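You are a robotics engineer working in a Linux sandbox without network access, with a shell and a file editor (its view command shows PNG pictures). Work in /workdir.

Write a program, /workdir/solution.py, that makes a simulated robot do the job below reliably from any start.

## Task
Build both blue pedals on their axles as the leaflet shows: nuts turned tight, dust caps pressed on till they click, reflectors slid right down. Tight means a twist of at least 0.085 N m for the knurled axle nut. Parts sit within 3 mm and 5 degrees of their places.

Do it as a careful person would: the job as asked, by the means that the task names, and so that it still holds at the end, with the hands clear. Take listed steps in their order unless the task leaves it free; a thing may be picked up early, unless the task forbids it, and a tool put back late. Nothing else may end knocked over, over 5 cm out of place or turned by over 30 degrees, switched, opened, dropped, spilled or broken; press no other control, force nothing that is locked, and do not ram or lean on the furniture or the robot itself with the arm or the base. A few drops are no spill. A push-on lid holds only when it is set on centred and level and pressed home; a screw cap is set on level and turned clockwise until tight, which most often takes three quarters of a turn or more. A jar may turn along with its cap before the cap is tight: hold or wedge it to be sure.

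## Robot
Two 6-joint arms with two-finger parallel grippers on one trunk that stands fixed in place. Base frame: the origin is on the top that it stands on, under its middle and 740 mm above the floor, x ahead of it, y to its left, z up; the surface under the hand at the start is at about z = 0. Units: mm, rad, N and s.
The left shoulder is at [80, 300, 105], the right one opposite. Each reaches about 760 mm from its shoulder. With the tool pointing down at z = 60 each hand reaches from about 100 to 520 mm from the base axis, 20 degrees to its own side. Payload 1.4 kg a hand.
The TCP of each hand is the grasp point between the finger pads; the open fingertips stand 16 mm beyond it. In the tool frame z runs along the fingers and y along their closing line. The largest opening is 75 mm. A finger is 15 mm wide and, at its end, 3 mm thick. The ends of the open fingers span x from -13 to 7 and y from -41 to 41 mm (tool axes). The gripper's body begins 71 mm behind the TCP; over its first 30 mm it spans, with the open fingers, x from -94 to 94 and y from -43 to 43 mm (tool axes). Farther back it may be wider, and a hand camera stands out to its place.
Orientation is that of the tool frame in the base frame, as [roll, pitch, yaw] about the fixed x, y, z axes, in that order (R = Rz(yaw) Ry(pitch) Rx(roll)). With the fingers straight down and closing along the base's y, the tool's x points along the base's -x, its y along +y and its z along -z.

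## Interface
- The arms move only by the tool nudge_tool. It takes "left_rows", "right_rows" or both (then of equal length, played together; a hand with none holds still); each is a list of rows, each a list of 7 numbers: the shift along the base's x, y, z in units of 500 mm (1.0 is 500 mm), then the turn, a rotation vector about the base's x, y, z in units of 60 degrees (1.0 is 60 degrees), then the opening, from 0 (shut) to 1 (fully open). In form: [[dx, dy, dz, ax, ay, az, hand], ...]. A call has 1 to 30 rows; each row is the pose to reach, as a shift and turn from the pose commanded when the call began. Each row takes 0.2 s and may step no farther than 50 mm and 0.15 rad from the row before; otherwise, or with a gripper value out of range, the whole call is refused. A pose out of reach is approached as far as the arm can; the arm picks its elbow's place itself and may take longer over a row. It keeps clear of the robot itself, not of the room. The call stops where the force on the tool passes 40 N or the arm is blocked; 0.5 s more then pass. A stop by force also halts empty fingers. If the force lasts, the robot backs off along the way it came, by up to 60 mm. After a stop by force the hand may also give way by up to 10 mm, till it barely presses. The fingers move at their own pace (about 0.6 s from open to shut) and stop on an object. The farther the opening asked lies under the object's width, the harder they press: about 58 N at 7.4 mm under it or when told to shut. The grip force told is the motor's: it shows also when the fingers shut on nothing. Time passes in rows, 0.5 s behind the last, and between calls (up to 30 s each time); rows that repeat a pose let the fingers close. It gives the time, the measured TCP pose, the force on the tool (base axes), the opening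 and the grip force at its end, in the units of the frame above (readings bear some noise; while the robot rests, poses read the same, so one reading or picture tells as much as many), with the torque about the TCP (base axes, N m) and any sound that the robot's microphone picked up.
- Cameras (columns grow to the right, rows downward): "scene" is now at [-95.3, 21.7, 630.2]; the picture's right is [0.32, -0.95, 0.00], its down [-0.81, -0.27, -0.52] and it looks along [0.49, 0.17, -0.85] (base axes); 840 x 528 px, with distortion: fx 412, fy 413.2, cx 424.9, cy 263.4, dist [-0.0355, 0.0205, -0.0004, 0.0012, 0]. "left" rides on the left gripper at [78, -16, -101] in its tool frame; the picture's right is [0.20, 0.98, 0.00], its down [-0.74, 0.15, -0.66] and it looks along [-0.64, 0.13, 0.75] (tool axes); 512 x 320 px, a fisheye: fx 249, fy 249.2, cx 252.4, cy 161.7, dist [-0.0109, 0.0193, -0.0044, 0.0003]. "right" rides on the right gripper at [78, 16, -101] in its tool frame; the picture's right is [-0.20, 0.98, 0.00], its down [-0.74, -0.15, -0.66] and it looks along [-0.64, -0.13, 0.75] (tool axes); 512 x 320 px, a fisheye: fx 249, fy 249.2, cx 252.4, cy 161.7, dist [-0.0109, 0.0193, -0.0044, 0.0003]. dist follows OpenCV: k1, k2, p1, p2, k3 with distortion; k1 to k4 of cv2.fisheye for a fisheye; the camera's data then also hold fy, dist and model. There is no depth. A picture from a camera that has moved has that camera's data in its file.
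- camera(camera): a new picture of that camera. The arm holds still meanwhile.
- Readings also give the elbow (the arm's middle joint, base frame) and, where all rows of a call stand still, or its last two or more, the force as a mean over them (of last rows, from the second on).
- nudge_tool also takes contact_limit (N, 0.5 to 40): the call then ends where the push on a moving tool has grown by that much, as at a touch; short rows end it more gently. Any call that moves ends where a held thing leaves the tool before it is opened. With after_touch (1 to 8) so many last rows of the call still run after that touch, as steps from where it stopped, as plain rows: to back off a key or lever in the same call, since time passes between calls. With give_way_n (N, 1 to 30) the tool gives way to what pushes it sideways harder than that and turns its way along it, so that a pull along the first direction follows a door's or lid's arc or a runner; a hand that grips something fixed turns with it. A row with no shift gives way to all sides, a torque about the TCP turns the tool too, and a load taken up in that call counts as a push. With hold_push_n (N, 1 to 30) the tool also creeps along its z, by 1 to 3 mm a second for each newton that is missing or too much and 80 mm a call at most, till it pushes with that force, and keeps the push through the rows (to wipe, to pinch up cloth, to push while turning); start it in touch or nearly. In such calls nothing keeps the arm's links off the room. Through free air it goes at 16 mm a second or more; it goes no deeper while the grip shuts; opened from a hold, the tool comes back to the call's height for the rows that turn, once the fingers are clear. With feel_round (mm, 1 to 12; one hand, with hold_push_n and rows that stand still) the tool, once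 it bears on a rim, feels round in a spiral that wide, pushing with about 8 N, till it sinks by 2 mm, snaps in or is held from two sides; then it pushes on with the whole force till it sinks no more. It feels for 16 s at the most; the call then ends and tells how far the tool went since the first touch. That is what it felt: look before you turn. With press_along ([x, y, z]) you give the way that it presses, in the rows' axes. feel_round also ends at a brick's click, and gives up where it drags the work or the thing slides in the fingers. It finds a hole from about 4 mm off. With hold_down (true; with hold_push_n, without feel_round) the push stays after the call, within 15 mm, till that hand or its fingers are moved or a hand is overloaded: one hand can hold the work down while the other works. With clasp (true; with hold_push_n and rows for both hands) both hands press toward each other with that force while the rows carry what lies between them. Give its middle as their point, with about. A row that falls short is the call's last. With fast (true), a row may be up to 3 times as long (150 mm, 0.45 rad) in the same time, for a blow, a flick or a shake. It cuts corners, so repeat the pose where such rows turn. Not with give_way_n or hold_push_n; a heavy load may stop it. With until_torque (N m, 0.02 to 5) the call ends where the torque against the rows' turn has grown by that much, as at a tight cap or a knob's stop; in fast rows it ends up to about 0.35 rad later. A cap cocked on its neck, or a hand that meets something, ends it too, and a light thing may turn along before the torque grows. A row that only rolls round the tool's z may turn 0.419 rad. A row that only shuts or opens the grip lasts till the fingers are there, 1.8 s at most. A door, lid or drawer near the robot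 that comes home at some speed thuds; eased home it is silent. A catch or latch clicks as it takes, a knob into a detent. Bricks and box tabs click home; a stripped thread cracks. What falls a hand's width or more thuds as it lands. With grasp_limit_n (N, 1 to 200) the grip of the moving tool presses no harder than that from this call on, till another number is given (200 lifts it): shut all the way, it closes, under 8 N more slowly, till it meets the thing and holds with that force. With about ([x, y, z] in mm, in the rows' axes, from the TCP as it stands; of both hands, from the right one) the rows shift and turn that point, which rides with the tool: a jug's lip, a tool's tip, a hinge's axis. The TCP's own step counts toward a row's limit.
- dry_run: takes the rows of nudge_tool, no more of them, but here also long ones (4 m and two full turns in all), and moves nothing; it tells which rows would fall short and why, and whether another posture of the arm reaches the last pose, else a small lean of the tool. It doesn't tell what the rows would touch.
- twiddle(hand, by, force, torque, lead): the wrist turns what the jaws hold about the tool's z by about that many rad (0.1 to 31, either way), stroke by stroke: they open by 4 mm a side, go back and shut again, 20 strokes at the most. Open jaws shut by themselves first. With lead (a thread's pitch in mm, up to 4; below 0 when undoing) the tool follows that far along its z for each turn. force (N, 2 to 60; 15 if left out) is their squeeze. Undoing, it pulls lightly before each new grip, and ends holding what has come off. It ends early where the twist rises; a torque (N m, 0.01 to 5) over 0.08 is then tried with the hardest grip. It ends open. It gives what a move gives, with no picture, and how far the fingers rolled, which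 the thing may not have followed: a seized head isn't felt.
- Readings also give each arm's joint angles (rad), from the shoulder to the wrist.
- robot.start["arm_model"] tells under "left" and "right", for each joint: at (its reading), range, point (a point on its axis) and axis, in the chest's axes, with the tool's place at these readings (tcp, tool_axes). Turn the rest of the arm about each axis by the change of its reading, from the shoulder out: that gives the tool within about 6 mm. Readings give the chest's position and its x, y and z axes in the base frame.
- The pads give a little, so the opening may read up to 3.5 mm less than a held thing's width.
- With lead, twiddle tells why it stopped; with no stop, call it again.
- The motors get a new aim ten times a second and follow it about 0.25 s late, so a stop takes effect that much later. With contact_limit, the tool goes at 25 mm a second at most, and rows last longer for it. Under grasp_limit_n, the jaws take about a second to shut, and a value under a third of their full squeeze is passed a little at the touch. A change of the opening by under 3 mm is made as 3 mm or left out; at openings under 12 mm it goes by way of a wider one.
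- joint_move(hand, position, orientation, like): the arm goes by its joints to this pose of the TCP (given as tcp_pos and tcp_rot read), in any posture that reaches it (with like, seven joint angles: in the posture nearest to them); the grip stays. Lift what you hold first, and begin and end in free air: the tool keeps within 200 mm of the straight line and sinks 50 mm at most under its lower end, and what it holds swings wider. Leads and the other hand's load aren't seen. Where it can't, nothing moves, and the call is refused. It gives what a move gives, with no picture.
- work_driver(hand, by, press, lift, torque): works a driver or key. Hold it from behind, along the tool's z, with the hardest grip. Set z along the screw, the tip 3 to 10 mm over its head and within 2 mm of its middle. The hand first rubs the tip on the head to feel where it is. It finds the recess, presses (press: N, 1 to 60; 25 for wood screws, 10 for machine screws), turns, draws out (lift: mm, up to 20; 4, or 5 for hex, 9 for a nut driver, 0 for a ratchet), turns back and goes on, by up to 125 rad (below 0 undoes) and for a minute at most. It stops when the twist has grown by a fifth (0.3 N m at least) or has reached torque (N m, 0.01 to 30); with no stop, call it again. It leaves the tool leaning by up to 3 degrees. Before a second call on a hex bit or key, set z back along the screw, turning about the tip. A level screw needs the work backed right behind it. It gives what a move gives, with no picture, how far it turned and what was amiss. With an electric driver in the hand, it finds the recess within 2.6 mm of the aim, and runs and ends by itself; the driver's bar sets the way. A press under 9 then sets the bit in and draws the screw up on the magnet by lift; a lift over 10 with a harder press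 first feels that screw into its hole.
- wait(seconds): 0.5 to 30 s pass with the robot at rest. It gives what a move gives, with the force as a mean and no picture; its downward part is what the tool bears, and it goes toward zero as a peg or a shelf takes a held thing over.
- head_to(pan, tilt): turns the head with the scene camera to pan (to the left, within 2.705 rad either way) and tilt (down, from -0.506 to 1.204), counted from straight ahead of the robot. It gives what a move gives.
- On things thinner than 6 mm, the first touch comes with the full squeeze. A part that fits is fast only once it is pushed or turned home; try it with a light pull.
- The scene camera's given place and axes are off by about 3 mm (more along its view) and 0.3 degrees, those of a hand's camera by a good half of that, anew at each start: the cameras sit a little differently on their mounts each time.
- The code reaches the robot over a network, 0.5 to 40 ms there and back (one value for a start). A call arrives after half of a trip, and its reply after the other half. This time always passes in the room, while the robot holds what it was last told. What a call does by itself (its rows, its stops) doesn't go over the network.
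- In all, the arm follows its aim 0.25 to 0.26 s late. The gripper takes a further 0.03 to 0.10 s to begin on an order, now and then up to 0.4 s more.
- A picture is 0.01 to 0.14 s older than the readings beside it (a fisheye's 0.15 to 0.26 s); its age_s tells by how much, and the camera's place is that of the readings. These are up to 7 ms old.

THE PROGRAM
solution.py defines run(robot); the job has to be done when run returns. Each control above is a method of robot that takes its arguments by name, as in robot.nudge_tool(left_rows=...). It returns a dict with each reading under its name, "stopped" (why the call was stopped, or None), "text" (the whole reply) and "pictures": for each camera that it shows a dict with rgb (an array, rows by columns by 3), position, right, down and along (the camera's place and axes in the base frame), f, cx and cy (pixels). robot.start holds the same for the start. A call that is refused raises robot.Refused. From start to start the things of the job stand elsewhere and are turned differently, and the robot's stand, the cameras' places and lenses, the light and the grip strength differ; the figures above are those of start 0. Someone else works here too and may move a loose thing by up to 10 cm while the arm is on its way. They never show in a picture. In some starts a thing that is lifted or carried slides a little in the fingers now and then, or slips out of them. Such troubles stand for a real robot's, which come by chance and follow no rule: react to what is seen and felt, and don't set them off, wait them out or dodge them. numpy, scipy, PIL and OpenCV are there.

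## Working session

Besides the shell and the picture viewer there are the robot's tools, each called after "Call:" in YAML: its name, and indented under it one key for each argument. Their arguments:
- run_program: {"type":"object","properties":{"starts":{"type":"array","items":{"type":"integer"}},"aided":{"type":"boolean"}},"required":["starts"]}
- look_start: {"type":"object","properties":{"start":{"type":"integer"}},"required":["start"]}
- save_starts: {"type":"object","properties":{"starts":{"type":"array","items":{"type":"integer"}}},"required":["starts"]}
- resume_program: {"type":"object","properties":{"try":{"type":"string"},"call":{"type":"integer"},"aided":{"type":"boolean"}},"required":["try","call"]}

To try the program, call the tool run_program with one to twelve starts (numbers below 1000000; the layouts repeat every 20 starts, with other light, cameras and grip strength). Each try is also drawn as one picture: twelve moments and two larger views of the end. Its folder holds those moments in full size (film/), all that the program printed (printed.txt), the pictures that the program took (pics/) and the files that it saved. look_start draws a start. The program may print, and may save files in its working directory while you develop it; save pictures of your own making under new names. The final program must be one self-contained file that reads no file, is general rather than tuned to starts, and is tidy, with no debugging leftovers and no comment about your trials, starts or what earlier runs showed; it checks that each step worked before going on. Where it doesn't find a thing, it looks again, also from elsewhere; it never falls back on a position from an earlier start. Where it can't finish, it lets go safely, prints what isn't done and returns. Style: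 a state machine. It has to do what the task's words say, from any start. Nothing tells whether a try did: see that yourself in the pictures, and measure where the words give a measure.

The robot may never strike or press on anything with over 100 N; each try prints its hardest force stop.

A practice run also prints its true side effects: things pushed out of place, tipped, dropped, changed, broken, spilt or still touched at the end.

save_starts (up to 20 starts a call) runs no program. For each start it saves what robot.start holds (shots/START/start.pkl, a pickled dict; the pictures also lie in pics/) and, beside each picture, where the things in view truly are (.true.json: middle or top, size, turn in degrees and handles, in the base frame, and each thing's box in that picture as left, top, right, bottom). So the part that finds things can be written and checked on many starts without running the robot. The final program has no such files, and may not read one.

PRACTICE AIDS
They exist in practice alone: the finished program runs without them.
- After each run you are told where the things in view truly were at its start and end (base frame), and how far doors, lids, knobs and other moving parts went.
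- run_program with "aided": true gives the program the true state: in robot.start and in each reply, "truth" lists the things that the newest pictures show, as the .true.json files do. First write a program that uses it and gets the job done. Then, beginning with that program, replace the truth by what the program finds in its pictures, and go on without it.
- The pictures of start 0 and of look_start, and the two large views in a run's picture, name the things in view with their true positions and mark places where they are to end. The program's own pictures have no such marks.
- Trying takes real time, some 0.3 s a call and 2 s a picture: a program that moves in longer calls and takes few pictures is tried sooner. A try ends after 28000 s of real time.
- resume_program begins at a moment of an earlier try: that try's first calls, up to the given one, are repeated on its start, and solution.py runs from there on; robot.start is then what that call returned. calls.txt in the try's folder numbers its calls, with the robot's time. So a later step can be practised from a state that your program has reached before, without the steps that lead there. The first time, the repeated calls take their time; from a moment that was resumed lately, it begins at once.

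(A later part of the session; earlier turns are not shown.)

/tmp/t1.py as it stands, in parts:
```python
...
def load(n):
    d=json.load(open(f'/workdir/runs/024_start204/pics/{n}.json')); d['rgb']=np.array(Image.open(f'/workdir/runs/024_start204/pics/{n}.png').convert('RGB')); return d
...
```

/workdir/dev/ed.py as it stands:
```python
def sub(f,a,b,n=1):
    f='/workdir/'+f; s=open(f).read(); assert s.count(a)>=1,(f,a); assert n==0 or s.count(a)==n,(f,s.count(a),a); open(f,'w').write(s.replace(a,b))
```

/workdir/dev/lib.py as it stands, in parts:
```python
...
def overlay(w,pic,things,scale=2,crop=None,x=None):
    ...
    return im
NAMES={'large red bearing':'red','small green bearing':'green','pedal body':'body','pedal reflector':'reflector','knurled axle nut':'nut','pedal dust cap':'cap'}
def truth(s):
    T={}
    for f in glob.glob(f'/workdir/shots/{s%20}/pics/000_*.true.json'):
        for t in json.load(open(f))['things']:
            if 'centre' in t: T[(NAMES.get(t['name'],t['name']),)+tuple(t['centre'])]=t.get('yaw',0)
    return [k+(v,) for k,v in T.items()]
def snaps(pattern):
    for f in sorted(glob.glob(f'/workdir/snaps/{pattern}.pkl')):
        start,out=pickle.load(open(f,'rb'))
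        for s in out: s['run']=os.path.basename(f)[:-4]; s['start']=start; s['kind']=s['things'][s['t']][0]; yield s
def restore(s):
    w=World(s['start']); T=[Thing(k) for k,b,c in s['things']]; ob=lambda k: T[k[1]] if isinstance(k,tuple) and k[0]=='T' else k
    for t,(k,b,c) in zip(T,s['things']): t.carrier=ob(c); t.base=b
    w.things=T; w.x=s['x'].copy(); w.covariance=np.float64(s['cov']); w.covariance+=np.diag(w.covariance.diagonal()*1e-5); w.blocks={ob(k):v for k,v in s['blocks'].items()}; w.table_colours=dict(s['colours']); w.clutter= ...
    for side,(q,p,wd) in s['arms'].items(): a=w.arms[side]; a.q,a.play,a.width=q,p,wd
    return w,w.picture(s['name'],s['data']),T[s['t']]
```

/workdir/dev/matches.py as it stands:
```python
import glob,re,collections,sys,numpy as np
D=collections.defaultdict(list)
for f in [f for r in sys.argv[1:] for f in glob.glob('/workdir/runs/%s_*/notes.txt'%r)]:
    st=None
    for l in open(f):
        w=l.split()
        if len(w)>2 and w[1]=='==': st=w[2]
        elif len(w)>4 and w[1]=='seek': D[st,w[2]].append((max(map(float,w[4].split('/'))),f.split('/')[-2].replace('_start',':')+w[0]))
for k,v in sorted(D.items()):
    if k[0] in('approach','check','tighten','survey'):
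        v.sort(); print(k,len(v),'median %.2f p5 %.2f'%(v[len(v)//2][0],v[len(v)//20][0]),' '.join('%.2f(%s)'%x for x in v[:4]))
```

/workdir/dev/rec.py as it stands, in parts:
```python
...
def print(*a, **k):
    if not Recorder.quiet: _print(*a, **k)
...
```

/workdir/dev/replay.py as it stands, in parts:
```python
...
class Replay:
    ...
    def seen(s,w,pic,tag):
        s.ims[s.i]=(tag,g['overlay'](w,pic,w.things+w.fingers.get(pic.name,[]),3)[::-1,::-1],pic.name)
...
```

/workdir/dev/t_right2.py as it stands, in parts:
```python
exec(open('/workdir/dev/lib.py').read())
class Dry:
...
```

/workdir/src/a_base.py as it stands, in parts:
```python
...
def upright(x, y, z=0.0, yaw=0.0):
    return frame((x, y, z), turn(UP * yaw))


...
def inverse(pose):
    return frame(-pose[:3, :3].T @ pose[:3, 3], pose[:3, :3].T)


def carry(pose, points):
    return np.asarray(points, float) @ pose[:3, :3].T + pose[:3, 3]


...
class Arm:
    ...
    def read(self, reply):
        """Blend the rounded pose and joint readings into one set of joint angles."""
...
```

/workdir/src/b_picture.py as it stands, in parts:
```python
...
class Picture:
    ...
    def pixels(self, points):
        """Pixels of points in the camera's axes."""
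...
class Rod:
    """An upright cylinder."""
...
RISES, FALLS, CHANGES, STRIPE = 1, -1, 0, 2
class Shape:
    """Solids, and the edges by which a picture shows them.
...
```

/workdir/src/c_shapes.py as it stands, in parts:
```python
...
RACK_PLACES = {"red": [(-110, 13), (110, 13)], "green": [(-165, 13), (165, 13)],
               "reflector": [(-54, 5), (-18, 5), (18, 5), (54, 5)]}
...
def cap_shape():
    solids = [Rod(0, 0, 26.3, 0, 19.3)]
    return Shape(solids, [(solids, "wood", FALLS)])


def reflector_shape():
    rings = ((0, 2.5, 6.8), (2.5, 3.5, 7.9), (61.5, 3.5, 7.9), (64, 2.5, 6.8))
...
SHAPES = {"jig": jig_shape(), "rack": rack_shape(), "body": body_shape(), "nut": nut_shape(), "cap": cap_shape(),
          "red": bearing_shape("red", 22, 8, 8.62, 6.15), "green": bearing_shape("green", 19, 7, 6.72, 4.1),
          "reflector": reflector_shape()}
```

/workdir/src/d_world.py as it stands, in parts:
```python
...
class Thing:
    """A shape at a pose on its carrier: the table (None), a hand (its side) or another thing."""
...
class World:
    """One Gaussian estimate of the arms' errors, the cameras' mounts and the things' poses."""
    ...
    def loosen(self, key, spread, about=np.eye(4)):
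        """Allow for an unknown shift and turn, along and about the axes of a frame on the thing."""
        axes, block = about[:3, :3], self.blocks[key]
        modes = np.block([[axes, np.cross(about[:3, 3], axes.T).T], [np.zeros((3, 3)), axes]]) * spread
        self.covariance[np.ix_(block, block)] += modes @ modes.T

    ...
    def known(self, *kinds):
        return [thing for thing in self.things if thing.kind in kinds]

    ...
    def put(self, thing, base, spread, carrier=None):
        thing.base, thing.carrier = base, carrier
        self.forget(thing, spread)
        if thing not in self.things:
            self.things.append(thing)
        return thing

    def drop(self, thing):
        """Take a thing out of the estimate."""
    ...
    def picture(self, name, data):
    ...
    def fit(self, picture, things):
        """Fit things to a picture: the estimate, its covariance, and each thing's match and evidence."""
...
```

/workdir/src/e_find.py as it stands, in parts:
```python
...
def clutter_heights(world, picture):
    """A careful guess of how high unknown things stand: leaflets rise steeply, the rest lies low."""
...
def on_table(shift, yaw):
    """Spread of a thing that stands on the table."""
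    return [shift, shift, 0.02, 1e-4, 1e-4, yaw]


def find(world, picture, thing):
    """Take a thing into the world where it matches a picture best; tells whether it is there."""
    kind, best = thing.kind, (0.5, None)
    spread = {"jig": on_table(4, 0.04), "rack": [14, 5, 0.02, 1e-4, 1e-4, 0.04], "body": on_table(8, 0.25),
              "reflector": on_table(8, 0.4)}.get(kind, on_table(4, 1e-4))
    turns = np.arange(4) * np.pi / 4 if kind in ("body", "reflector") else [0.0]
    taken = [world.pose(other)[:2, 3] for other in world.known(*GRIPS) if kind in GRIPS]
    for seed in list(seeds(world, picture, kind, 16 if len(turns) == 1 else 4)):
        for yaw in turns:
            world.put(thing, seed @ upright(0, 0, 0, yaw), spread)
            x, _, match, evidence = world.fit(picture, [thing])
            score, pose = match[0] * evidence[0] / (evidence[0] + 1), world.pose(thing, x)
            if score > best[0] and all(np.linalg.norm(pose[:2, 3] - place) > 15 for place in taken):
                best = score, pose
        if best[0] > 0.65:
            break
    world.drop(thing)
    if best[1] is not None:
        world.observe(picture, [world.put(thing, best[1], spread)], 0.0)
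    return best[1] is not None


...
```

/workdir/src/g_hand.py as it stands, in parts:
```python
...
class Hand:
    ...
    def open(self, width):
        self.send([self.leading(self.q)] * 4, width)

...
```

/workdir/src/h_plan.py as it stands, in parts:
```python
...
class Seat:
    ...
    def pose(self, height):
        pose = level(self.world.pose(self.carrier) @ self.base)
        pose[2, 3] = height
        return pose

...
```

```bash
cd /workdir && export OMP_NUM_THREADS=1 OPENBLAS_NUM_THREADS=1 && cat > dev/t_low.py <<'EOF'
exec(open('/workdir/dev/lib.py').read())
rows=[]
for kind,state in (('cap','check'),('reflector','approach')):
    R=[]
    for s in snaps('030*'):
        if s['kind']==kind and s['state']==state:
            w,pic,t=restore(s); x,_,m,e=w.fit(pic,[t]); c=pic.pixels(carry(inverse(w.pose(pic))@w.pose(t),[t.shape.middle]))[0]
            im=overlay(w,pic,[t],3,(c[0]-45,c[1]-45,c[0]+45,c[1]+45),x); im=cv2.resize(im,(270,270)); cv2.putText(im,'%s#%d %.2f e%.1f'%(s['run'][-3:],s['call'],m[0],e[0]),(3,14),0,.5,(255,255,255)); R.append((m[0],im))
    R.sort(key=lambda r:r[0]); rows.append(np.hstack([r[1] for r in R[:5]]))
cv2.imwrite('/workdir/v/low.png',np.vstack(rows))
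EOF
timeout 300 python3 dev/t_low.py
```

```text
(no output)
```

View /workdir/v/low.png

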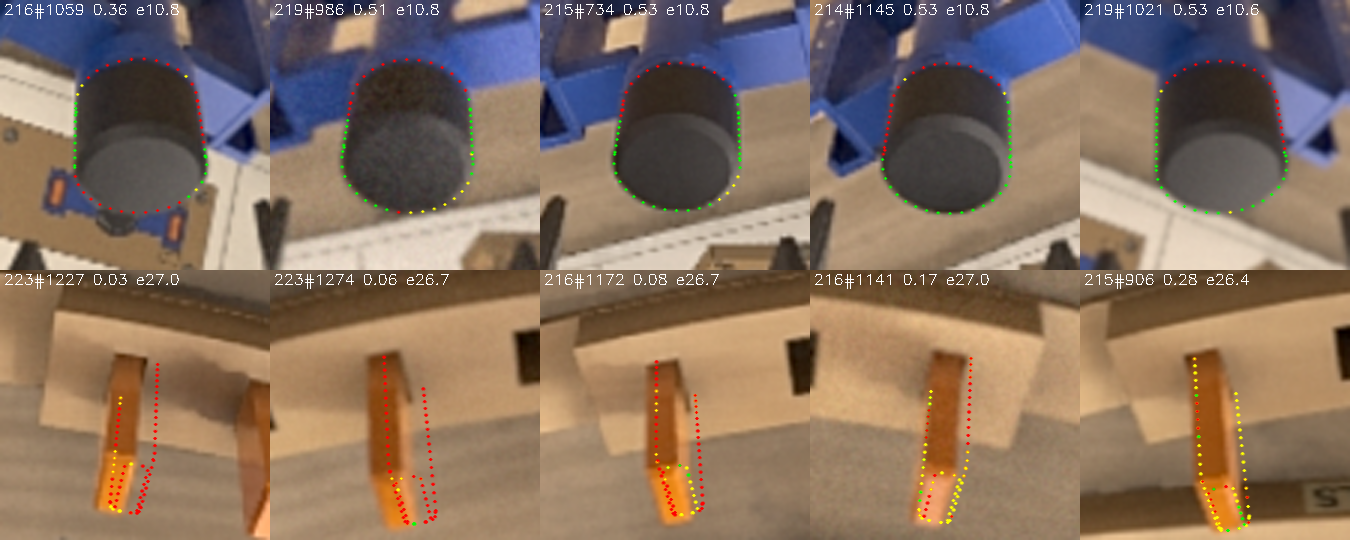

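```bash
cd /workdir && export OMP_NUM_THREADS=1 OPENBLAS_NUM_THREADS=1 && python3 dev/matches.py 023 030 | grep reflector; cat > dev/t_cap.py <<'EOF'
exec(open('/workdir/dev/lib.py').read())
import collections
solids=[Rod(0,0,26.3,0,19.3)]; A=SHAPES['cap']; B=Shape(solids,[(solids,'wood',FALLS),(solids,'blue',FALLS)]); C=Shape(solids,[(solids,'wood',FALLS),(solids,'steel',FALLS)])
D=collections.defaultdict(list)
for s in snaps('030*'):
    if s['kind']=='cap':
        w,pic,t=restore(s); r=[]; P=[]
        w.loosen(t,on_table(3,.1) if t.carrier is None else [.9,.5,1.3,.003,.01,.02])
        for S in (A,B,C):
            t.shape=S; x,_,m,e=w.fit(pic,[t]); r.append(m[0]); P.append((inverse(w.pose(pic,x))@w.pose(t,x))[:3,3])
        D[s['state']].append(r+[np.linalg.norm(P[1]-P[0]),np.linalg.norm(P[2]-P[0])])
for k,v in D.items(): v=np.array(v); print(k,len(v),'min',v.min(0),'median',np.median(v,0),'max',v.max(0))
EOF
timeout 400 python3 dev/t_cap.py; cat dev/t_all.py | head -30
```

```text
('approach', 'reflector') 198 median 0.79 p5 0.65 0.55(030:219#1029) 0.57(030:216#1115) 0.58(023:145#1307) 0.58(030:219#1078)
('check', 'reflector') 99 median 0.78 p5 0.72 0.60(030:216#1106) 0.67(023:154#1475) 0.68(030:222#1084) 0.71(023:152#1238)
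survey 6 min [0.87 0.87 0.87 0.   0.04] median [0.94 0.94 0.94 0.   0.09] max [0.97 0.97 0.97 0.   0.13]
approach 32 min [0.61 0.61 0.61 0.   0.  ] median [0.94 0.94 0.94 0.   0.01] max [0.97 0.97 0.97 0.01 0.1 ]
grasp 16 min [0.59 0.59 0.6  0.   0.01] median [0.77 0.77 0.76 0.   0.03] max [0.82 0.82 0.82 0.01 0.3 ]
bring 16 min [0.56 0.59 0.58 0.   0.01] median [0.72 0.73 0.75 0.02 0.14] max [0.77 0.77 0.79 0.21 0.62]
align 34 min [0.51 0.59 0.62 0.   0.04] median [0.72 0.74 0.76 0.03 0.16] max [0.78 0.83 0.83 0.16 0.67]
check 16 min [0.39 0.74 0.78 0.05 0.07] median [0.57 0.84 0.87 0.19 0.15] max [0.64 0.94 0.95 3.69 3.83]
search 1 min [0.56 0.76 0.83 0.17 0.18] median [0.56 0.76 0.83 0.17 0.18] max [0.56 0.76 0.83 0.17 0.18]
exec(open('/workdir/dev/lib.py').read())
R={};cnt={}
for s in snaps(sys.argv[1]):
    if s['kind'] not in sys.argv[2].split(','): continue
    w,pic,t=restore(s); p=carry(w.pose(t),(0,0,t.shape.height/2))
    ok=any(NAMES.get(u['name'])==t.kind and np.linalg.norm(u['centre']-p)<7 for u in s['truth'])
    g='held' if isinstance(t.carrier,str) else 'seat' if s['state'] in('check','tighten') else 'loose'
    key=(s['run'],g,s['state'],s['t']); cnt[key]=cnt.get(key,0)+1
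    if not ok or cnt[key]>1: continue
    if g!='held': w.loosen(t,[1,1,1.5*(g=='seat'),0,0,.02])
    _,_,m,e=w.fit(pic,[t]); R.setdefault((t.kind,g),[]).append((m[0],s['run'][9:],s['call']))
    if g=='loose':
        t.base=inverse(w.pose(t.carrier))@shifted(w.pose(t),turn(UP*s['call'])@(t.shape.reach*.6+20,0,0)); w.loosen(t,on_table(3,.1)); _,_,m,e=w.fit(pic,[t]); R.setdefault((t.kind,'neg'),[]).append((m[0]*(e[0]>2),s['run'][9:],s['call']))
for k,v in sorted(R.items()):
    v.sort(reverse=k[1]=='neg'); print(k,len(v),'med %.2f'%np.median([x[0] for x in v]),' '.join('%.2f(%s:%d)'%x for x in v[:4]))
```

```bash
cd /workdir && export OMP_NUM_THREADS=1 OPENBLAS_NUM_THREADS=1 && cat > dev/t_cap2.py <<'EOF'
exec(open('/workdir/dev/lib.py').read())
solids=[Rod(0,0,26.3,0,19.3)]; A=SHAPES['cap']; B=Shape(solids,[(solids,'wood',FALLS),(solids,'blue',FALLS)])
D=[]; seen=set()
for s in snaps('030*'):
    if s['kind']=='nut' and s['state'] in('tighten','check') and (s['run'],s['t'],s['state']) not in seen:
        seen.add((s['run'],s['t'],s['state'])); w,pic,n=restore(s); r=[]; t=Thing('cap')
        w.put(t,inverse(w.pose(n.carrier))@upright(*w.pose(n)[:2,3],115),[.8,.8,2.7,.03,.03,.05],n.carrier)
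        for S in (A,B): t.shape=S; r.append(w.fit(pic,[t])[2][0])
        D.append(r)
D=np.array(D); print(len(D),np.median(D,0),D.max(0))
EOF
timeout 400 python3 dev/t_cap2.py; cat dev/t_find.py
```

```text
32 [0.25 0.27] [0.45 0.45]
exec(open('/workdir/dev/lib.py').read())
for s in eval(sys.argv[1]):
    L=pickle.load(open(f'/workdir/data/s{s}/log.pkl','rb')); w=World(L[0]['rep']); T=truth(s)
    e=L[9]; pic=w.picture('scene',e['rep']['pictures']['scene']); out=[]; t0=time.time(); w.clutter=clutter_heights(w,pic)
    for kind in('body','body','jig','rack','cap','cap','nut','nut','cap','nut','red','green','reflector','body'):
        t=Thing(kind)
        if not find(w,pic,t): out.append(kind+' -'); continue
        if kind=='rack':
            for k,pl in RACK_PLACES.items():
                for x,z in pl: w.put(Thing(k),upright(x,0,z),[.4,.4,.02,1e-3,1e-3,.02],t)
        p=w.pose(t); m=w.fit(pic,[t])[2][0]
        tr=[np.array(u[1:3]) for u in T if u[0]==kind]
        if kind=='rack': tr=[np.mean([u[1:3] for u in T if u[0]=='green'],0)]
        if tr:
            d=min(np.linalg.norm(p[:2,3]-u) for u in tr); out.append('%s %.0f%s m%.2f'%(kind,d,' WRONG %s'%p[:3,3].round() if d>15 else '',m))
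        else: out.append('%s m%.2f'%(kind,m))
    print(s,'%.1fs'%(time.time()-t0),' | '.join(out),flush=True)
```

```bash
cd /workdir && export OMP_NUM_THREADS=1 OPENBLAS_NUM_THREADS=1 && sed -i "s#f'/workdir/data/s{s}/log.pkl'#f'/workdir/runs/00{8+s//10}_start{s}/log.pkl'#; s#,'cap','nut','red','green','reflector','body')#,'cap')#" dev/t_find.py && (timeout 280 python3 dev/t_find.py "range(20)" > /tmp/fa.txt & sleep 3; python3 - <<'EOF'
exec(open('dev/ed.py').read())
sub('src/c_shapes.py', """    return Shape(solids, [(solids, "wood", FALLS)])


def reflector""", """    return Shape(solids, [(solids, channel, FALLS) for channel in ("wood", "blue")])


def reflector""")
EOF
timeout 280 python3 dev/t_find.py "range(20)" > /tmp/fb.txt; wait); paste <(cut -d'|' -f5,6,9 /tmp/fa.txt) <(cut -d'|' -f5,6,9 /tmp/fb.txt) | sed 's/cap //g'
```

```text
 2 m0.94 | 3 m0.86 | -	 2 m0.94 | 3 m0.86 | -
 4 m0.96 | 4 m0.90 | -	 4 m0.96 | 4 m0.90 | -
 1 m0.90 | 1 m0.94 | -	 1 m0.90 | 1 m0.94 | -
 4 m0.97 | 3 m0.84 | -	 4 m0.97 | 3 m0.84 | -
 3 m0.88 | 4 m0.96 | -	 3 m0.88 | 4 m0.96 | -
 2 m0.97 | 2 m0.88 | -	 2 m0.97 | 2 m0.88 | -
 1 m0.97 | 1 m0.85 | -	 1 m0.97 | 1 m0.85 | -
 1 m0.97 | 2 m0.93 | -	 1 m0.97 | 2 m0.93 | -
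 5 m0.97 | 5 m0.86 | -	 5 m0.97 | 5 m0.86 | -
 1 m0.92 | 3 m0.97 | -	 1 m0.92 | 3 m0.97 | -
 6 m0.96 | 4 m0.88 | -	 6 m0.96 | 4 m0.88 | -
 2 m0.94 | 2 m0.86 | -	 2 m0.94 | 2 m0.86 | -
 1 m0.95 | 1 m0.86 | -	 1 m0.95 | 1 m0.86 | -
 3 m0.98 | 3 m0.83 | -	 3 m0.98 | 3 m0.83 | -
 7 m0.84 | 7 m0.98 | -	 7 m0.84 | 7 m0.98 | -
 6 m0.94 | 4 m0.86 | -	 6 m0.94 | 4 m0.86 | -
 5 m0.97 | 1 m0.86 | -	 5 m0.97 | 1 m0.86 | -
 8 m0.94 | 8 m0.88 | -	 8 m0.94 | 8 m0.88 | -
 3 m0.96 | 2 m0.88 | -	 3 m0.96 | 2 m0.88 | -
 3 m0.97 | 2 m0.86 | 118 WRONG [421. 156.   0.] m0.93	 3 m0.97 | 2 m0.86 | 118 WRONG [421. 156.   0.] m0.93
```

```bash
cd /workdir && export OMP_NUM_THREADS=1 OPENBLAS_NUM_THREADS=1 && tail -1 /tmp/fb.txt && cat > /tmp/t.py <<'EOF'
import sys; sys.argv=['',"[19]"]
exec(open('/workdir/dev/t_find.py').read())
c=pic.pixels(carry(inverse(w.pose(pic))@w.pose(t),[t.shape.middle]))[0]; print(w.fit(pic,[t])[2:])
cv2.imwrite('/workdir/v/a.png',overlay(w,pic,[t],5,(c[0]-50,c[1]-40,c[0]+50,c[1]+40)))
EOF
python3 /tmp/t.py | tail -1
```

```text
19 4.7s body 2 m0.76 | body 4 m0.71 | jig m0.76 | rack 2 m0.89 | cap 3 m0.97 | cap 2 m0.86 | nut 2 m0.95 | nut 2 m0.96 | cap 118 WRONG [421. 156.   0.] m0.93
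(array([0.93]), array([2.8]))
```

View /workdir/v/a.png

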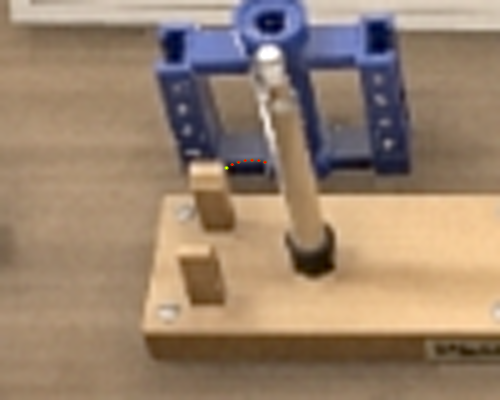

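```bash
cd /workdir && export OMP_NUM_THREADS=1 OPENBLAS_NUM_THREADS=1 && cat > /tmp/t.py <<'EOF'
exec(open('/workdir/dev/lib.py').read())
import collections; D=collections.defaultdict(list)
for d in sorted(glob.glob('/workdir/runs/030_*')+glob.glob('/workdir/runs/023_*')+glob.glob('/workdir/runs/022_*')):
    L=pickle.load(open(d+'/log.pkl','rb')); s=int(d.split('start')[1]); w=World(L[0][2]); T=truth(s)
    pic=w.picture('scene',next(r for n,k,r in L[1:] if n=='camera')['pictures']['scene']); w.clutter=clutter_heights(w,pic); del L
    for i,kind in enumerate(('body','body','jig','rack','cap','cap','nut','nut','cap','nut','red','green','reflector','body')):
        t=Thing(kind)
        if not find(w,pic,t):
            if i<8: print(s,'missing',kind)
            continue
        if kind=='rack':
            for k,pl in RACK_PLACES.items():
                for x,z in pl: w.put(Thing(k),upright(x,0,z),[.4,.4,.02,1e-3,1e-3,.02],t)
        _,_,m,e=w.fit(pic,[t]); D[kind,i<8].append((round(e[0],1),round(m[0],2),s))
    for t in w.known('red','green','reflector'):
        if t.carrier: w.loosen(t,on_table(1,.01)); _,_,m,e=w.fit(pic,[t]); D[t.kind,True].append((round(e[0],1),round(m[0],2),s))
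for k,v in sorted(D.items()): v.sort(); print(k,len(v),np.array(v[:4]).tolist(),'median',np.median(v,0)[:2])
EOF
timeout 550 python3 /tmp/t.py
```

```text
Traceback (most recent call last):
  File "/tmp/t.py", line 4, in <module>
    L=pickle.load(open(d+'/log.pkl','rb')); s=int(d.split('start')[1]); w=World(L[0][2]); T=truth(s)
                  ~~~~^^^^^^^^^^^^^^^^^^^
FileNotFoundError: [Errno 2] No such file or directory: '/workdir/runs/022_start140/log.pkl'
```

```bash
cd /workdir && export OMP_NUM_THREADS=1 OPENBLAS_NUM_THREADS=1 && sed -i "s#^for d in sorted.*#for d in [os.path.dirname(f) for f in sorted(glob.glob('/workdir/runs/030_*/log.pkl')+glob.glob('/workdir/runs/02[389]_*/log.pkl'))]:#" /tmp/t.py && timeout 550 python3 /tmp/t.py
```

```text
179 missing body
('body', True) 57 [[44.1, 0.74, 190.0], [44.1, 0.76, 170.0], [44.2, 0.8, 186.0], [44.3, 0.74, 185.0]] median [46.8   0.76]
('cap', False) 3 [[2.8, 0.98, 219.0], [19.9, 0.56, 212.0], [22.3, 0.64, 189.0]] median [19.9   0.64]
('cap', True) 58 [[20.7, 0.91, 214.0], [21.9, 0.91, 185.0], [21.9, 0.94, 190.0], [21.9, 0.96, 187.0]] median [22.3   0.93]
('green', False) 23 [[2.0, 0.99, 213.0], [16.0, 0.54, 185.0], [16.0, 0.55, 181.0], [16.0, 0.55, 223.0]] median [16.    0.59]
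('green', True) 58 [[16.0, 0.58, 212.0], [16.0, 0.6, 181.0], [16.0, 0.7, 215.0], [16.0, 0.75, 179.0]] median [16.    0.89]
('jig', True) 29 [[62.0, 0.72, 222.0], [62.0, 0.75, 182.0], [66.0, 0.65, 177.0], [66.0, 0.65, 177.0]] median [66.2   0.69]
('nut', False) 2 [[0.0, 0.0, 178.0], [0.0, 0.0, 218.0]] median [0. 0.]
('nut', True) 58 [[9.0, 0.95, 219.0], [9.2, 0.96, 179.0], [9.6, 0.79, 212.0], [9.6, 0.79, 212.0]] median [9.6  0.94]
('rack', True) 29 [[20.9, 0.86, 170.0], [20.9, 0.9, 190.0], [21.0, 0.86, 181.0], [21.0, 0.87, 179.0]] median [21.2   0.88]
('red', False) 13 [[0.0, 0.0, 171.0], [0.0, 0.0, 188.0], [0.0, 0.0, 188.0], [0.0, 0.0, 190.0]] median [2.4  0.04]
('red', True) 58 [[19.2, 0.51, 219.0], [19.2, 0.62, 215.0], [19.2, 0.63, 181.0], [19.2, 0.64, 212.0]] median [19.2   0.82]
('reflector', False) 22 [[0.0, 0.0, 188.0], [26.6, 0.64, 217.0], [26.6, 0.68, 183.0], [26.9, 0.62, 212.0]] median [34.7   0.56]
('reflector', True) 116 [[29.0, 0.74, 185.0], [29.0, 0.78, 222.0], [29.5, 0.82, 189.0], [29.6, 0.75, 182.0]] median [32.5   0.82]
```

```bash
cd /workdir && export OMP_NUM_THREADS=1 OPENBLAS_NUM_THREADS=1 && python3 - <<'EOF'
exec(open('dev/ed.py').read())
sub('src/e_find.py', """            if score > best[0] and all(np.linalg.norm(pose[:2, 3] - place) > 15 for place in taken):
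""", """            apart = all(np.linalg.norm(pose[:2, 3] - place) > 15 for place in taken)
            if score > best[0] and evidence[0] > 4 and apart:
""")
EOF
cat > dev/t_ph.py <<'EOF'
exec(open('/workdir/dev/lib.py').read())
ims=[]
for r in '030_start212 029_start189 030_start217 029_start183 030_start223 030_start213 030_start219'.split():
    L=pickle.load(open('/workdir/runs/'+r+'/log.pkl','rb')); w=World(L[0][2])
    pic=w.picture('scene',next(r for n,k,r in L[1:] if n=='camera')['pictures']['scene']); w.clutter=clutter_heights(w,pic); del L
    for i,kind in enumerate(('body','body','jig','rack','cap','cap','nut','nut','cap','nut','red','green','reflector')):
        t=Thing(kind)
        if not find(w,pic,t): continue
        if kind=='rack':
            for k,pl in RACK_PLACES.items():
                for x,z in pl: w.put(Thing(k),upright(x,0,z),[.4,.4,.02,1e-3,1e-3,.02],t)
        if i>=8:
            _,_,m,e=w.fit(pic,[t]); c=pic.pixels(carry(inverse(w.pose(pic))@w.pose(t),[t.shape.middle]))[0]
            im=cv2.resize(overlay(w,pic,[t],4,(c[0]-25,c[1]-25,c[0]+25,c[1]+25)),(200,200)); cv2.putText(im,'%s %s %.2f'%(r[-3:],kind,m[0]),(3,14),0,.5,(255,255,255)); cv2.putText(im,str(w.pose(t)[:3,3].round()),(3,194),0,.45,(255,255,255)); ims.append(im); w.drop(t)
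print(len(ims)); ims+=[np.zeros((200,200,3),np.uint8)]*14; cv2.imwrite('/workdir/v/a.png',np.vstack([np.hstack(ims[:7]),np.hstack(ims[7:14])]))
EOF
timeout 300 python3 dev/t_ph.py
```

```text
15
```

View /workdir/v/a.png

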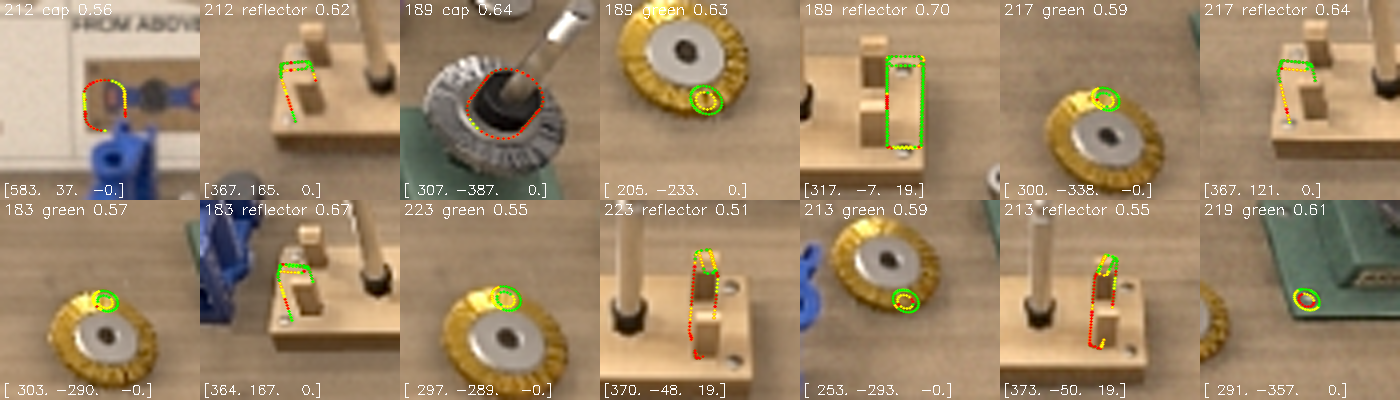

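```bash
cd /workdir && wc -l src/*.py && cat src/a_base.py src/b_picture.py
```

```text
  201 src/a_base.py
  181 src/b_picture.py
   82 src/c_shapes.py
  362 src/d_world.py
  135 src/e_find.py
   48 src/f_room.py
  277 src/g_hand.py
  228 src/h_plan.py
  500 src/i_job.py
 2014 total
"""Builds two pedals on their axles: bearings, bodies, nuts, dust caps and reflectors.

Each picture refines one estimate of where the things and the hands truly are (World). A Hand moves
an arm to true poses. Job is the state machine that works through the leaflet and checks each step.
Lengths are in mm, angles in rad.
"""
from collections import namedtuple
from itertools import product

import cv2
import numpy as np
from scipy.ndimage import gaussian_filter1d
from scipy.optimize import linear_sum_assignment
from scipy.spatial import ConvexHull
from scipy.spatial.transform import Rotation

SIDES = ("left", "right")
UP = np.array([0.0, 0.0, 1.0])


# ---------------------------------------------------------------- poses

def turn(vector):
    """Rotation matrix of a rotation vector."""
    return cv2.Rodrigues(np.array(vector, float))[0]


def turn_of(matrix):
    """Rotation vector of a rotation matrix."""
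    return Rotation.from_matrix(matrix[:3, :3]).as_rotvec()


def frame(position=(0, 0, 0), rotation=None):
    pose = np.eye(4)
    pose[:3, 3] = position
    if rotation is not None:
        pose[:3, :3] = rotation
    return pose


def upright(x, y, z=0.0, yaw=0.0):
    return frame((x, y, z), turn(UP * yaw))


def nudged(six):
    return frame(six[:3], turn(six[3:]))


def inverse(pose):
    return frame(-pose[:3, :3].T @ pose[:3, 3], pose[:3, :3].T)


def carry(pose, points):
    return np.asarray(points, float) @ pose[:3, :3].T + pose[:3, 3]


def shifted(pose, shift):
    return frame(pose[:3, 3] + shift, pose[:3, :3])


def difference(goal, pose):
    """Shift and turn, in outer axes, that lead from pose to goal."""
    return np.r_[goal[:3, 3] - pose[:3, 3], turn_of(goal[:3, :3] @ pose[:3, :3].T)]


def between(first, last, share):
    step = difference(last, first) * share
    return frame(first[:3, 3] + step[:3], turn(step[3:]) @ first[:3, :3])


def yaw_of(pose):
    return np.arctan2(pose[1, 0], pose[0, 0])


def level(pose):
    return upright(*pose[:3, 3], yaw_of(pose))


def wrapped(angle, period=2 * np.pi):
    return (angle + period / 2) % period - period / 2


def unit(vectors):
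    return vectors / (np.linalg.norm(vectors, axis=-1, keepdims=True) + 1e-12)


def tool_axes(heading, lean, roll=0.0):
    """Fingers down, leaning out toward heading, then rolled about themselves."""
    return turn(UP * heading) @ turn((0, -lean, 0)) @ np.diag([-1.0, 1, -1]) @ turn(UP * roll)


# ---------------------------------------------------------------- arms

class Arm:
    """Kinematics of one arm, its readings and the command that it was last given."""

    JOINTS = [0, 1, 3, 4, 5, 6]
    STIFFNESS = np.array([80.0, 80, 80, 10, 10, 10])
    FRICTION = np.array([8.0, 2, 19, 23, 15, 13]) / 1000
    FRICTION_BY_LOAD = np.array([0.0, 3.2, 0, 0, 0, 0]) / 1000
    SAG = np.array([0.0, 3, 4, 0, 0, 0]) / 1000
    BACKLASH = np.array([3.2, 1.4, 0.6, 1.2, 2.4, 1.5]) / 1000

    def __init__(self, start, side):
        model = start["arm_model"][side]
        chest = np.array(start["chest position"], float).round()
        self.side = side
        self.home = np.array(model["at"])[self.JOINTS]
        self.limits = np.array(model["range"])[self.JOINTS]
        self.points = np.array(model["point"])[self.JOINTS] + chest
        self.axes = unit(np.array(model["axis"])[self.JOINTS])
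        self.rest = frame(np.array(model["tcp"]) + chest,
                          Rotation.from_matrix(np.array(model["tool_axes"]).T).as_matrix())
        self.foot = self.points[0]
        self.read(start)
        self.command, self.in_step = self.q.copy(), False
        self.opening = self.width
        self.play = np.zeros(6)

    def chain(self, q):
        """Tool pose, and each joint's axis and place."""
        rotation, shift = np.eye(3), np.zeros(3)
        axes, points = np.empty((6, 3)), np.empty((6, 3))
        for i in range(6):
            axes[i] = rotation @ self.axes[i]
            points[i] = rotation @ self.points[i] + shift
            rotation = rotation @ turn(self.axes[i] * (q[i] - self.home[i]))
            shift = points[i] - rotation @ self.points[i]
        return frame(shift, rotation) @ self.rest, axes, points

    def pose(self, q):
        return self.chain(q)[0]

    def jacobian(self, q, point=None):
        tool, axes, points = self.chain(q)
        point = tool[:3, 3] if point is None else point
        return np.vstack([np.cross(axes, point - points).T, axes.T])

    def joints_for(self, goal, q=None):
        """Joint angles that reach a pose, or None."""
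        if q is None:
            heading = np.arctan2(*(goal[:3, 3] - self.foot)[1::-1])
            roll = wrapped(np.arctan2(-goal[1, 0], -goal[0, 0]) - heading)
            q = self.home.copy()
            q[0], q[5] = heading * self.axes[0, 2], roll * np.sign(self.axes[5, 2])
        for _ in range(40):
            tool, axes, points = self.chain(q)
            error = difference(goal, tool)
            if np.abs(error[:3]).max() < 2e-3 and np.abs(error[3:]).max() < 2e-5:
                return q
            jacobian = np.vstack([np.cross(axes, tool[:3, 3] - points).T, axes.T])
            step = np.linalg.lstsq(jacobian, error, rcond=None)[0]
            q = q + step * min(1.0, 0.4 / np.abs(step).max())
        return None

    def room(self, q):
        """Distance of the nearest joint from its limit."""
        return -1.0 if q is None else min((q - self.limits[:, 0]).min(), (self.limits[:, 1] - q).min())

    def weight_torque(self, q):
        tool, axes, points = self.chain(q)
        masses = ((1, 1.3, (points[1] + points[2]) / 2), (2, 1.0, (points[2] + points[3]) / 2),
                  (3, 0.45, (points[3] + points[4]) / 2), (4, 0.4, points[5]),
                  (5, 0.7, carry(tool, (-25, 0, -105))))
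        torque = np.zeros(6)
        for link, mass, centre in masses:
            lever = centre - points[:link + 1]
            torque[:link + 1] += mass * 9.81e-3 * (axes[:link + 1, 1] * lever[:, 0] - axes[:link + 1, 0] * lever[:, 1])
        return torque

    def read(self, reply):
        """Blend the rounded pose and joint readings into one set of joint angles."""
        told = frame(reply[self.side + "_tcp_pos"],
                     Rotation.from_euler("xyz", reply[self.side + "_tcp_rot"]).as_matrix())
        q = np.array(reply[self.side + "_joint angles"], float)[self.JOINTS]
        weights = 1 / np.r_[[0.12] * 3, [0.0008] * 3, [0.0006] * 6]
        rows = np.vstack([self.jacobian(q), np.eye(6)]) * weights[:, None]
        error = np.r_[difference(told, self.pose(q)), np.zeros(6)] * weights
        self.q = q + np.linalg.lstsq(rows, error, rcond=None)[0]
        self.width = float(reply[self.side + "_width"])
        self.grip = float(reply[self.side + "_gripper_force"])

    def friction(self, q):
        """How far each command has to lead its joint before that slides."""
        return self.FRICTION + self.FRICTION_BY_LOAD * np.abs(self.weight_torque(q))

    def take_up_play(self, start, commands):
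        """Follow where each link sits in its backlash, from -1 to 1, through a move that began at start."""
        place, link, friction = start, start + self.play * self.BACKLASH, self.friction(self.q)
        for command in commands:
            place = np.clip(place, command + self.SAG - friction, command + self.SAG + friction)
            dragged = np.clip(link, place - self.BACKLASH, place + self.BACKLASH)
            link = np.where(np.abs(place - self.q) > 0.006, dragged, link)
        self.play = np.clip((link - self.q) / self.BACKLASH, -1, 1)

    def rows(self, commands, openings):
        """Rows of nudge_tool for a list of joint commands."""
        origin = self.pose(self.command)
        scale = np.r_[[500.0] * 3, [np.radians(60)] * 3]
        return [(difference(self.pose(q), origin) / scale).tolist() + [float(np.clip(opening / 75, 0, 1))]
                for q, opening in zip(commands, openings)]


# ---------------------------------------------------------------- pictures

class Picture:
    """One camera picture: its lens, and colour channels scaled by the colour of the table."""

    TABLE = np.array([150.0, 120.0, 90.0])
    CHANNELS = {"light": (0.35, 0.45, 0.2), "dark": (-0.2, -0.25, -0.12), "wood": (1.0, 0.0, -0.5),
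                "blue": (-0.6, 0.0, 0.6), "steel": (-0.66, 0.0, 1.1), "orange": (0.9, -1.2, 0.0),
                "red": (0.5, -1.0, 0.5), "green": (-0.5, 1.0, -0.5)}

    def __init__(self, name, data):
        self.name = name
        self.rgb = np.asarray(data["rgb"], np.float32)
        self.size = np.array(self.rgb.shape[1::-1])
        self.focal = np.array([data["f"], data.get("fy", data["f"])], float)
        self.centre = np.array([data["cx"], data["cy"]], float)
        self.dist = np.r_[np.array(data.get("dist", []), float), np.zeros(5)]
        self.fisheye = data.get("model") == "fisheye"
        axes = np.array([data["right"], data["down"], data["along"]], float).T
        self.told = frame(data["position"], Rotation.from_matrix(axes).as_matrix())
        self.planes = {}

    def distort(self, flat):
        k, (x, y), r2 = self.dist, flat.T, (flat ** 2).sum(1)
        if self.fisheye:
            return flat * (1 + r2 * (k[0] + r2 * (k[1] + r2 * (k[2] + r2 * k[3]))))[:, None]
        skew = np.c_[2 * k[2] * x * y + k[3] * (r2 + 2 * x * x), k[2] * (r2 + 2 * y * y) + 2 * k[3] * x * y]
        return flat * (1 + r2 * (k[0] + r2 * (k[1] + r2 * k[4])))[:, None] + skew

    def pixels(self, points):
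        """Pixels of points in the camera's axes."""
        if self.fisheye:
            radius = np.hypot(points[:, 0], points[:, 1]) + 1e-9
            flat = points[:, :2] * (np.minimum(np.arctan2(radius, points[:, 2]), 1.5) / radius)[:, None]
        else:
            flat = np.clip(points[:, :2] / np.maximum(points[:, 2:], 1e-3), -2, 2)
        return self.distort(flat) * self.focal + self.centre

    def rays(self, pixels):
        """Unit rays, in the camera's axes, through pixels."""
        seen = (np.asarray(pixels, float) - self.centre) / self.focal
        flat = seen.copy()
        for _ in range(4):
            flat += seen - self.distort(flat)
        if self.fisheye:
            angle = np.linalg.norm(flat, axis=1)
            return np.c_[flat * np.sinc(angle / np.pi)[:, None], np.cos(angle)]
        return unit(np.c_[flat, np.ones(len(flat))])

    def shows(self, pixels, margin=5):
        inside = ((pixels > margin) & (pixels < self.size - 1 - margin)).all(1)
        if self.fisheye:
            inside &= np.linalg.norm((pixels - self.centre) / self.focal, axis=1) < 1.0
        return inside

    def balance(self, table_colour):
        self.rgb = self.rgb * (self.TABLE / np.maximum(table_colour, 10)).astype(np.float32)

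    def plane(self, channel, blur=0.0):
        if (channel, blur) not in self.planes:
            plane = self.rgb @ np.float32(self.CHANNELS[channel])
            self.planes[channel, blur] = cv2.GaussianBlur(plane, (0, 0), blur) if blur else plane
        return self.planes[channel, blur]


def sampled(image, pixels):
    """Values of an image at a two-dimensional array of pixels."""
    return cv2.remap(image, pixels.astype(np.float32), None, cv2.INTER_LINEAR, borderMode=cv2.BORDER_REPLICATE)


# ---------------------------------------------------------------- shapes

SPACING = 2.0


def segment(first, last):
    """Points, directions and statistical weights along a straight edge."""
    first, last = np.array(first, float), np.array(last, float)
    length = np.linalg.norm(last - first)
    count = int(np.clip(length / SPACING + 0.3, 2, 14 + length / 8))
    share = (np.arange(count)[:, None] + 0.5) / count
    weight = min(0.5 + length / 15, 3.0) / count
    return np.c_[first + (last - first) * share, np.tile(unit(last - first), (count, 1)), np.full(count, weight)]


def circle(x, y, z, radius):
    count = 32 if radius > 5 else 16
    angle = np.arange(count) * 2 * np.pi / count
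    cos, sin, one = np.cos(angle), np.sin(angle), np.ones(count)
    return np.c_[x + radius * cos, y + radius * sin, z * one, -sin, cos, 0 * one, one / 5]


def rectangle(x, y, z, length, width):
    corners = [(x + i * length / 2, y + j * width / 2, z) for i, j in ((-1, -1), (1, -1), (1, 1), (-1, 1))]
    return np.vstack([segment(corners[i - 1], corners[i]) for i in range(4)])


class Hull:
    """A convex solid."""

    def __init__(self, corners):
        self.corners = np.array(corners, float)
        hull = ConvexHull(self.corners)
        self.planes = np.unique(hull.equations.round(6), axis=0)
        creases = {tuple(sorted(np.delete(facet, k)))
                   for facet, beside, plane in zip(hull.simplices, hull.neighbors, hull.equations)
                   for k in range(3) if plane[:3] @ hull.equations[beside[k], :3] < 0.9999}
        self.edges = np.vstack([segment(*self.corners[list(pair)]) for pair in sorted(creases)])

    def trace(self, eye):
        return self.edges

    def hit(self, eye, rays):
        """How far each ray goes till it enters the solid."""
        slope = rays @ self.planes[:, :3].T
        reach = -(self.planes[:, :3] @ eye + self.planes[:, 3]) / np.where(slope == 0, 1e-12, slope)
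        enter = np.where(slope < 0, reach, 0).max(1)
        return np.where(enter < np.where(slope >= 0, reach, np.inf).min(1), enter, np.inf)


class Box(Hull):
    """An upright block."""

    def __init__(self, x, y, length, width, low, high):
        super().__init__([(x + i * length / 2, y + j * width / 2, z)
                          for i in (-1, 1) for j in (-1, 1) for z in (low, high)])
        self.middle = np.array([x, y, (low + high) / 2])


class Rod:
    """An upright cylinder."""

    def __init__(self, x, y, diameter, low, high):
        self.middle, self.radius, self.low, self.high = np.array([x, y], float), diameter / 2, low, high
        self.edges = np.vstack([circle(x, y, z, self.radius) for z in (low, high)])
        self.corners = self.edges[:, :3]

    def trace(self, eye):
        away = eye[:2] - self.middle
        spread = np.arccos(min(1.0, self.radius / (np.linalg.norm(away) + 1e-9)))
        angles = np.arctan2(away[1], away[0]) + np.array([-spread, spread])
        sides = self.middle + self.radius * np.c_[np.cos(angles), np.sin(angles)]
        return np.vstack([self.edges] + [segment((*side, self.low), (*side, self.high)) for side in sides])

    def hit(self, eye, rays):
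        away = eye[:2] - self.middle
        square = (rays[:, :2] ** 2).sum(1) + 1e-12
        nearest = -(rays[:, :2] @ away) / square
        chord = nearest ** 2 - (away @ away - self.radius ** 2) / square
        half = np.sqrt(np.maximum(chord, 0))
        ends = (np.array([[self.low], [self.high]]) - eye[2]) / np.where(rays[:, 2] == 0, 1e-12, rays[:, 2])
        enter = np.maximum(np.maximum(nearest - half, ends.min(0)), 0)
        return np.where((chord > 0) & (enter < np.minimum(nearest + half, ends.max(0))), enter, np.inf)


RISES, FALLS, CHANGES, STRIPE = 1, -1, 0, 2


class Shape:
    """Solids, and the edges by which a picture shows them.

    An outline is (solids, channel, kind); a mark is (loop on a level face, channel, kind).
    The kind tells what the channel does on the way in across the edge.
    From afar, a small thing may show other marks.
    """

    def __init__(self, solids, outlines=(), marks=(), far_marks=None):
        self.solids, self.outlines, self.marks, self.far_marks = solids, outlines, marks, far_marks or marks
        self.corners = np.vstack([solid.corners for solid in solids])
        self.middle = (self.corners.min(0) + self.corners.max(0)) / 2
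        self.reach = np.linalg.norm(self.corners - self.middle, axis=1).max()
        self.height = self.corners[:, 2].max()

    def hit(self, eye, rays, solids=None):
        depth = np.full(len(rays), np.inf)
        near = np.linalg.norm(np.cross(rays, self.middle - eye), axis=1) < self.reach
        if near.any():
            depth[near] = np.min([solid.hit(eye, rays[near]) for solid in solids or self.solids], axis=0)
        return depth
```

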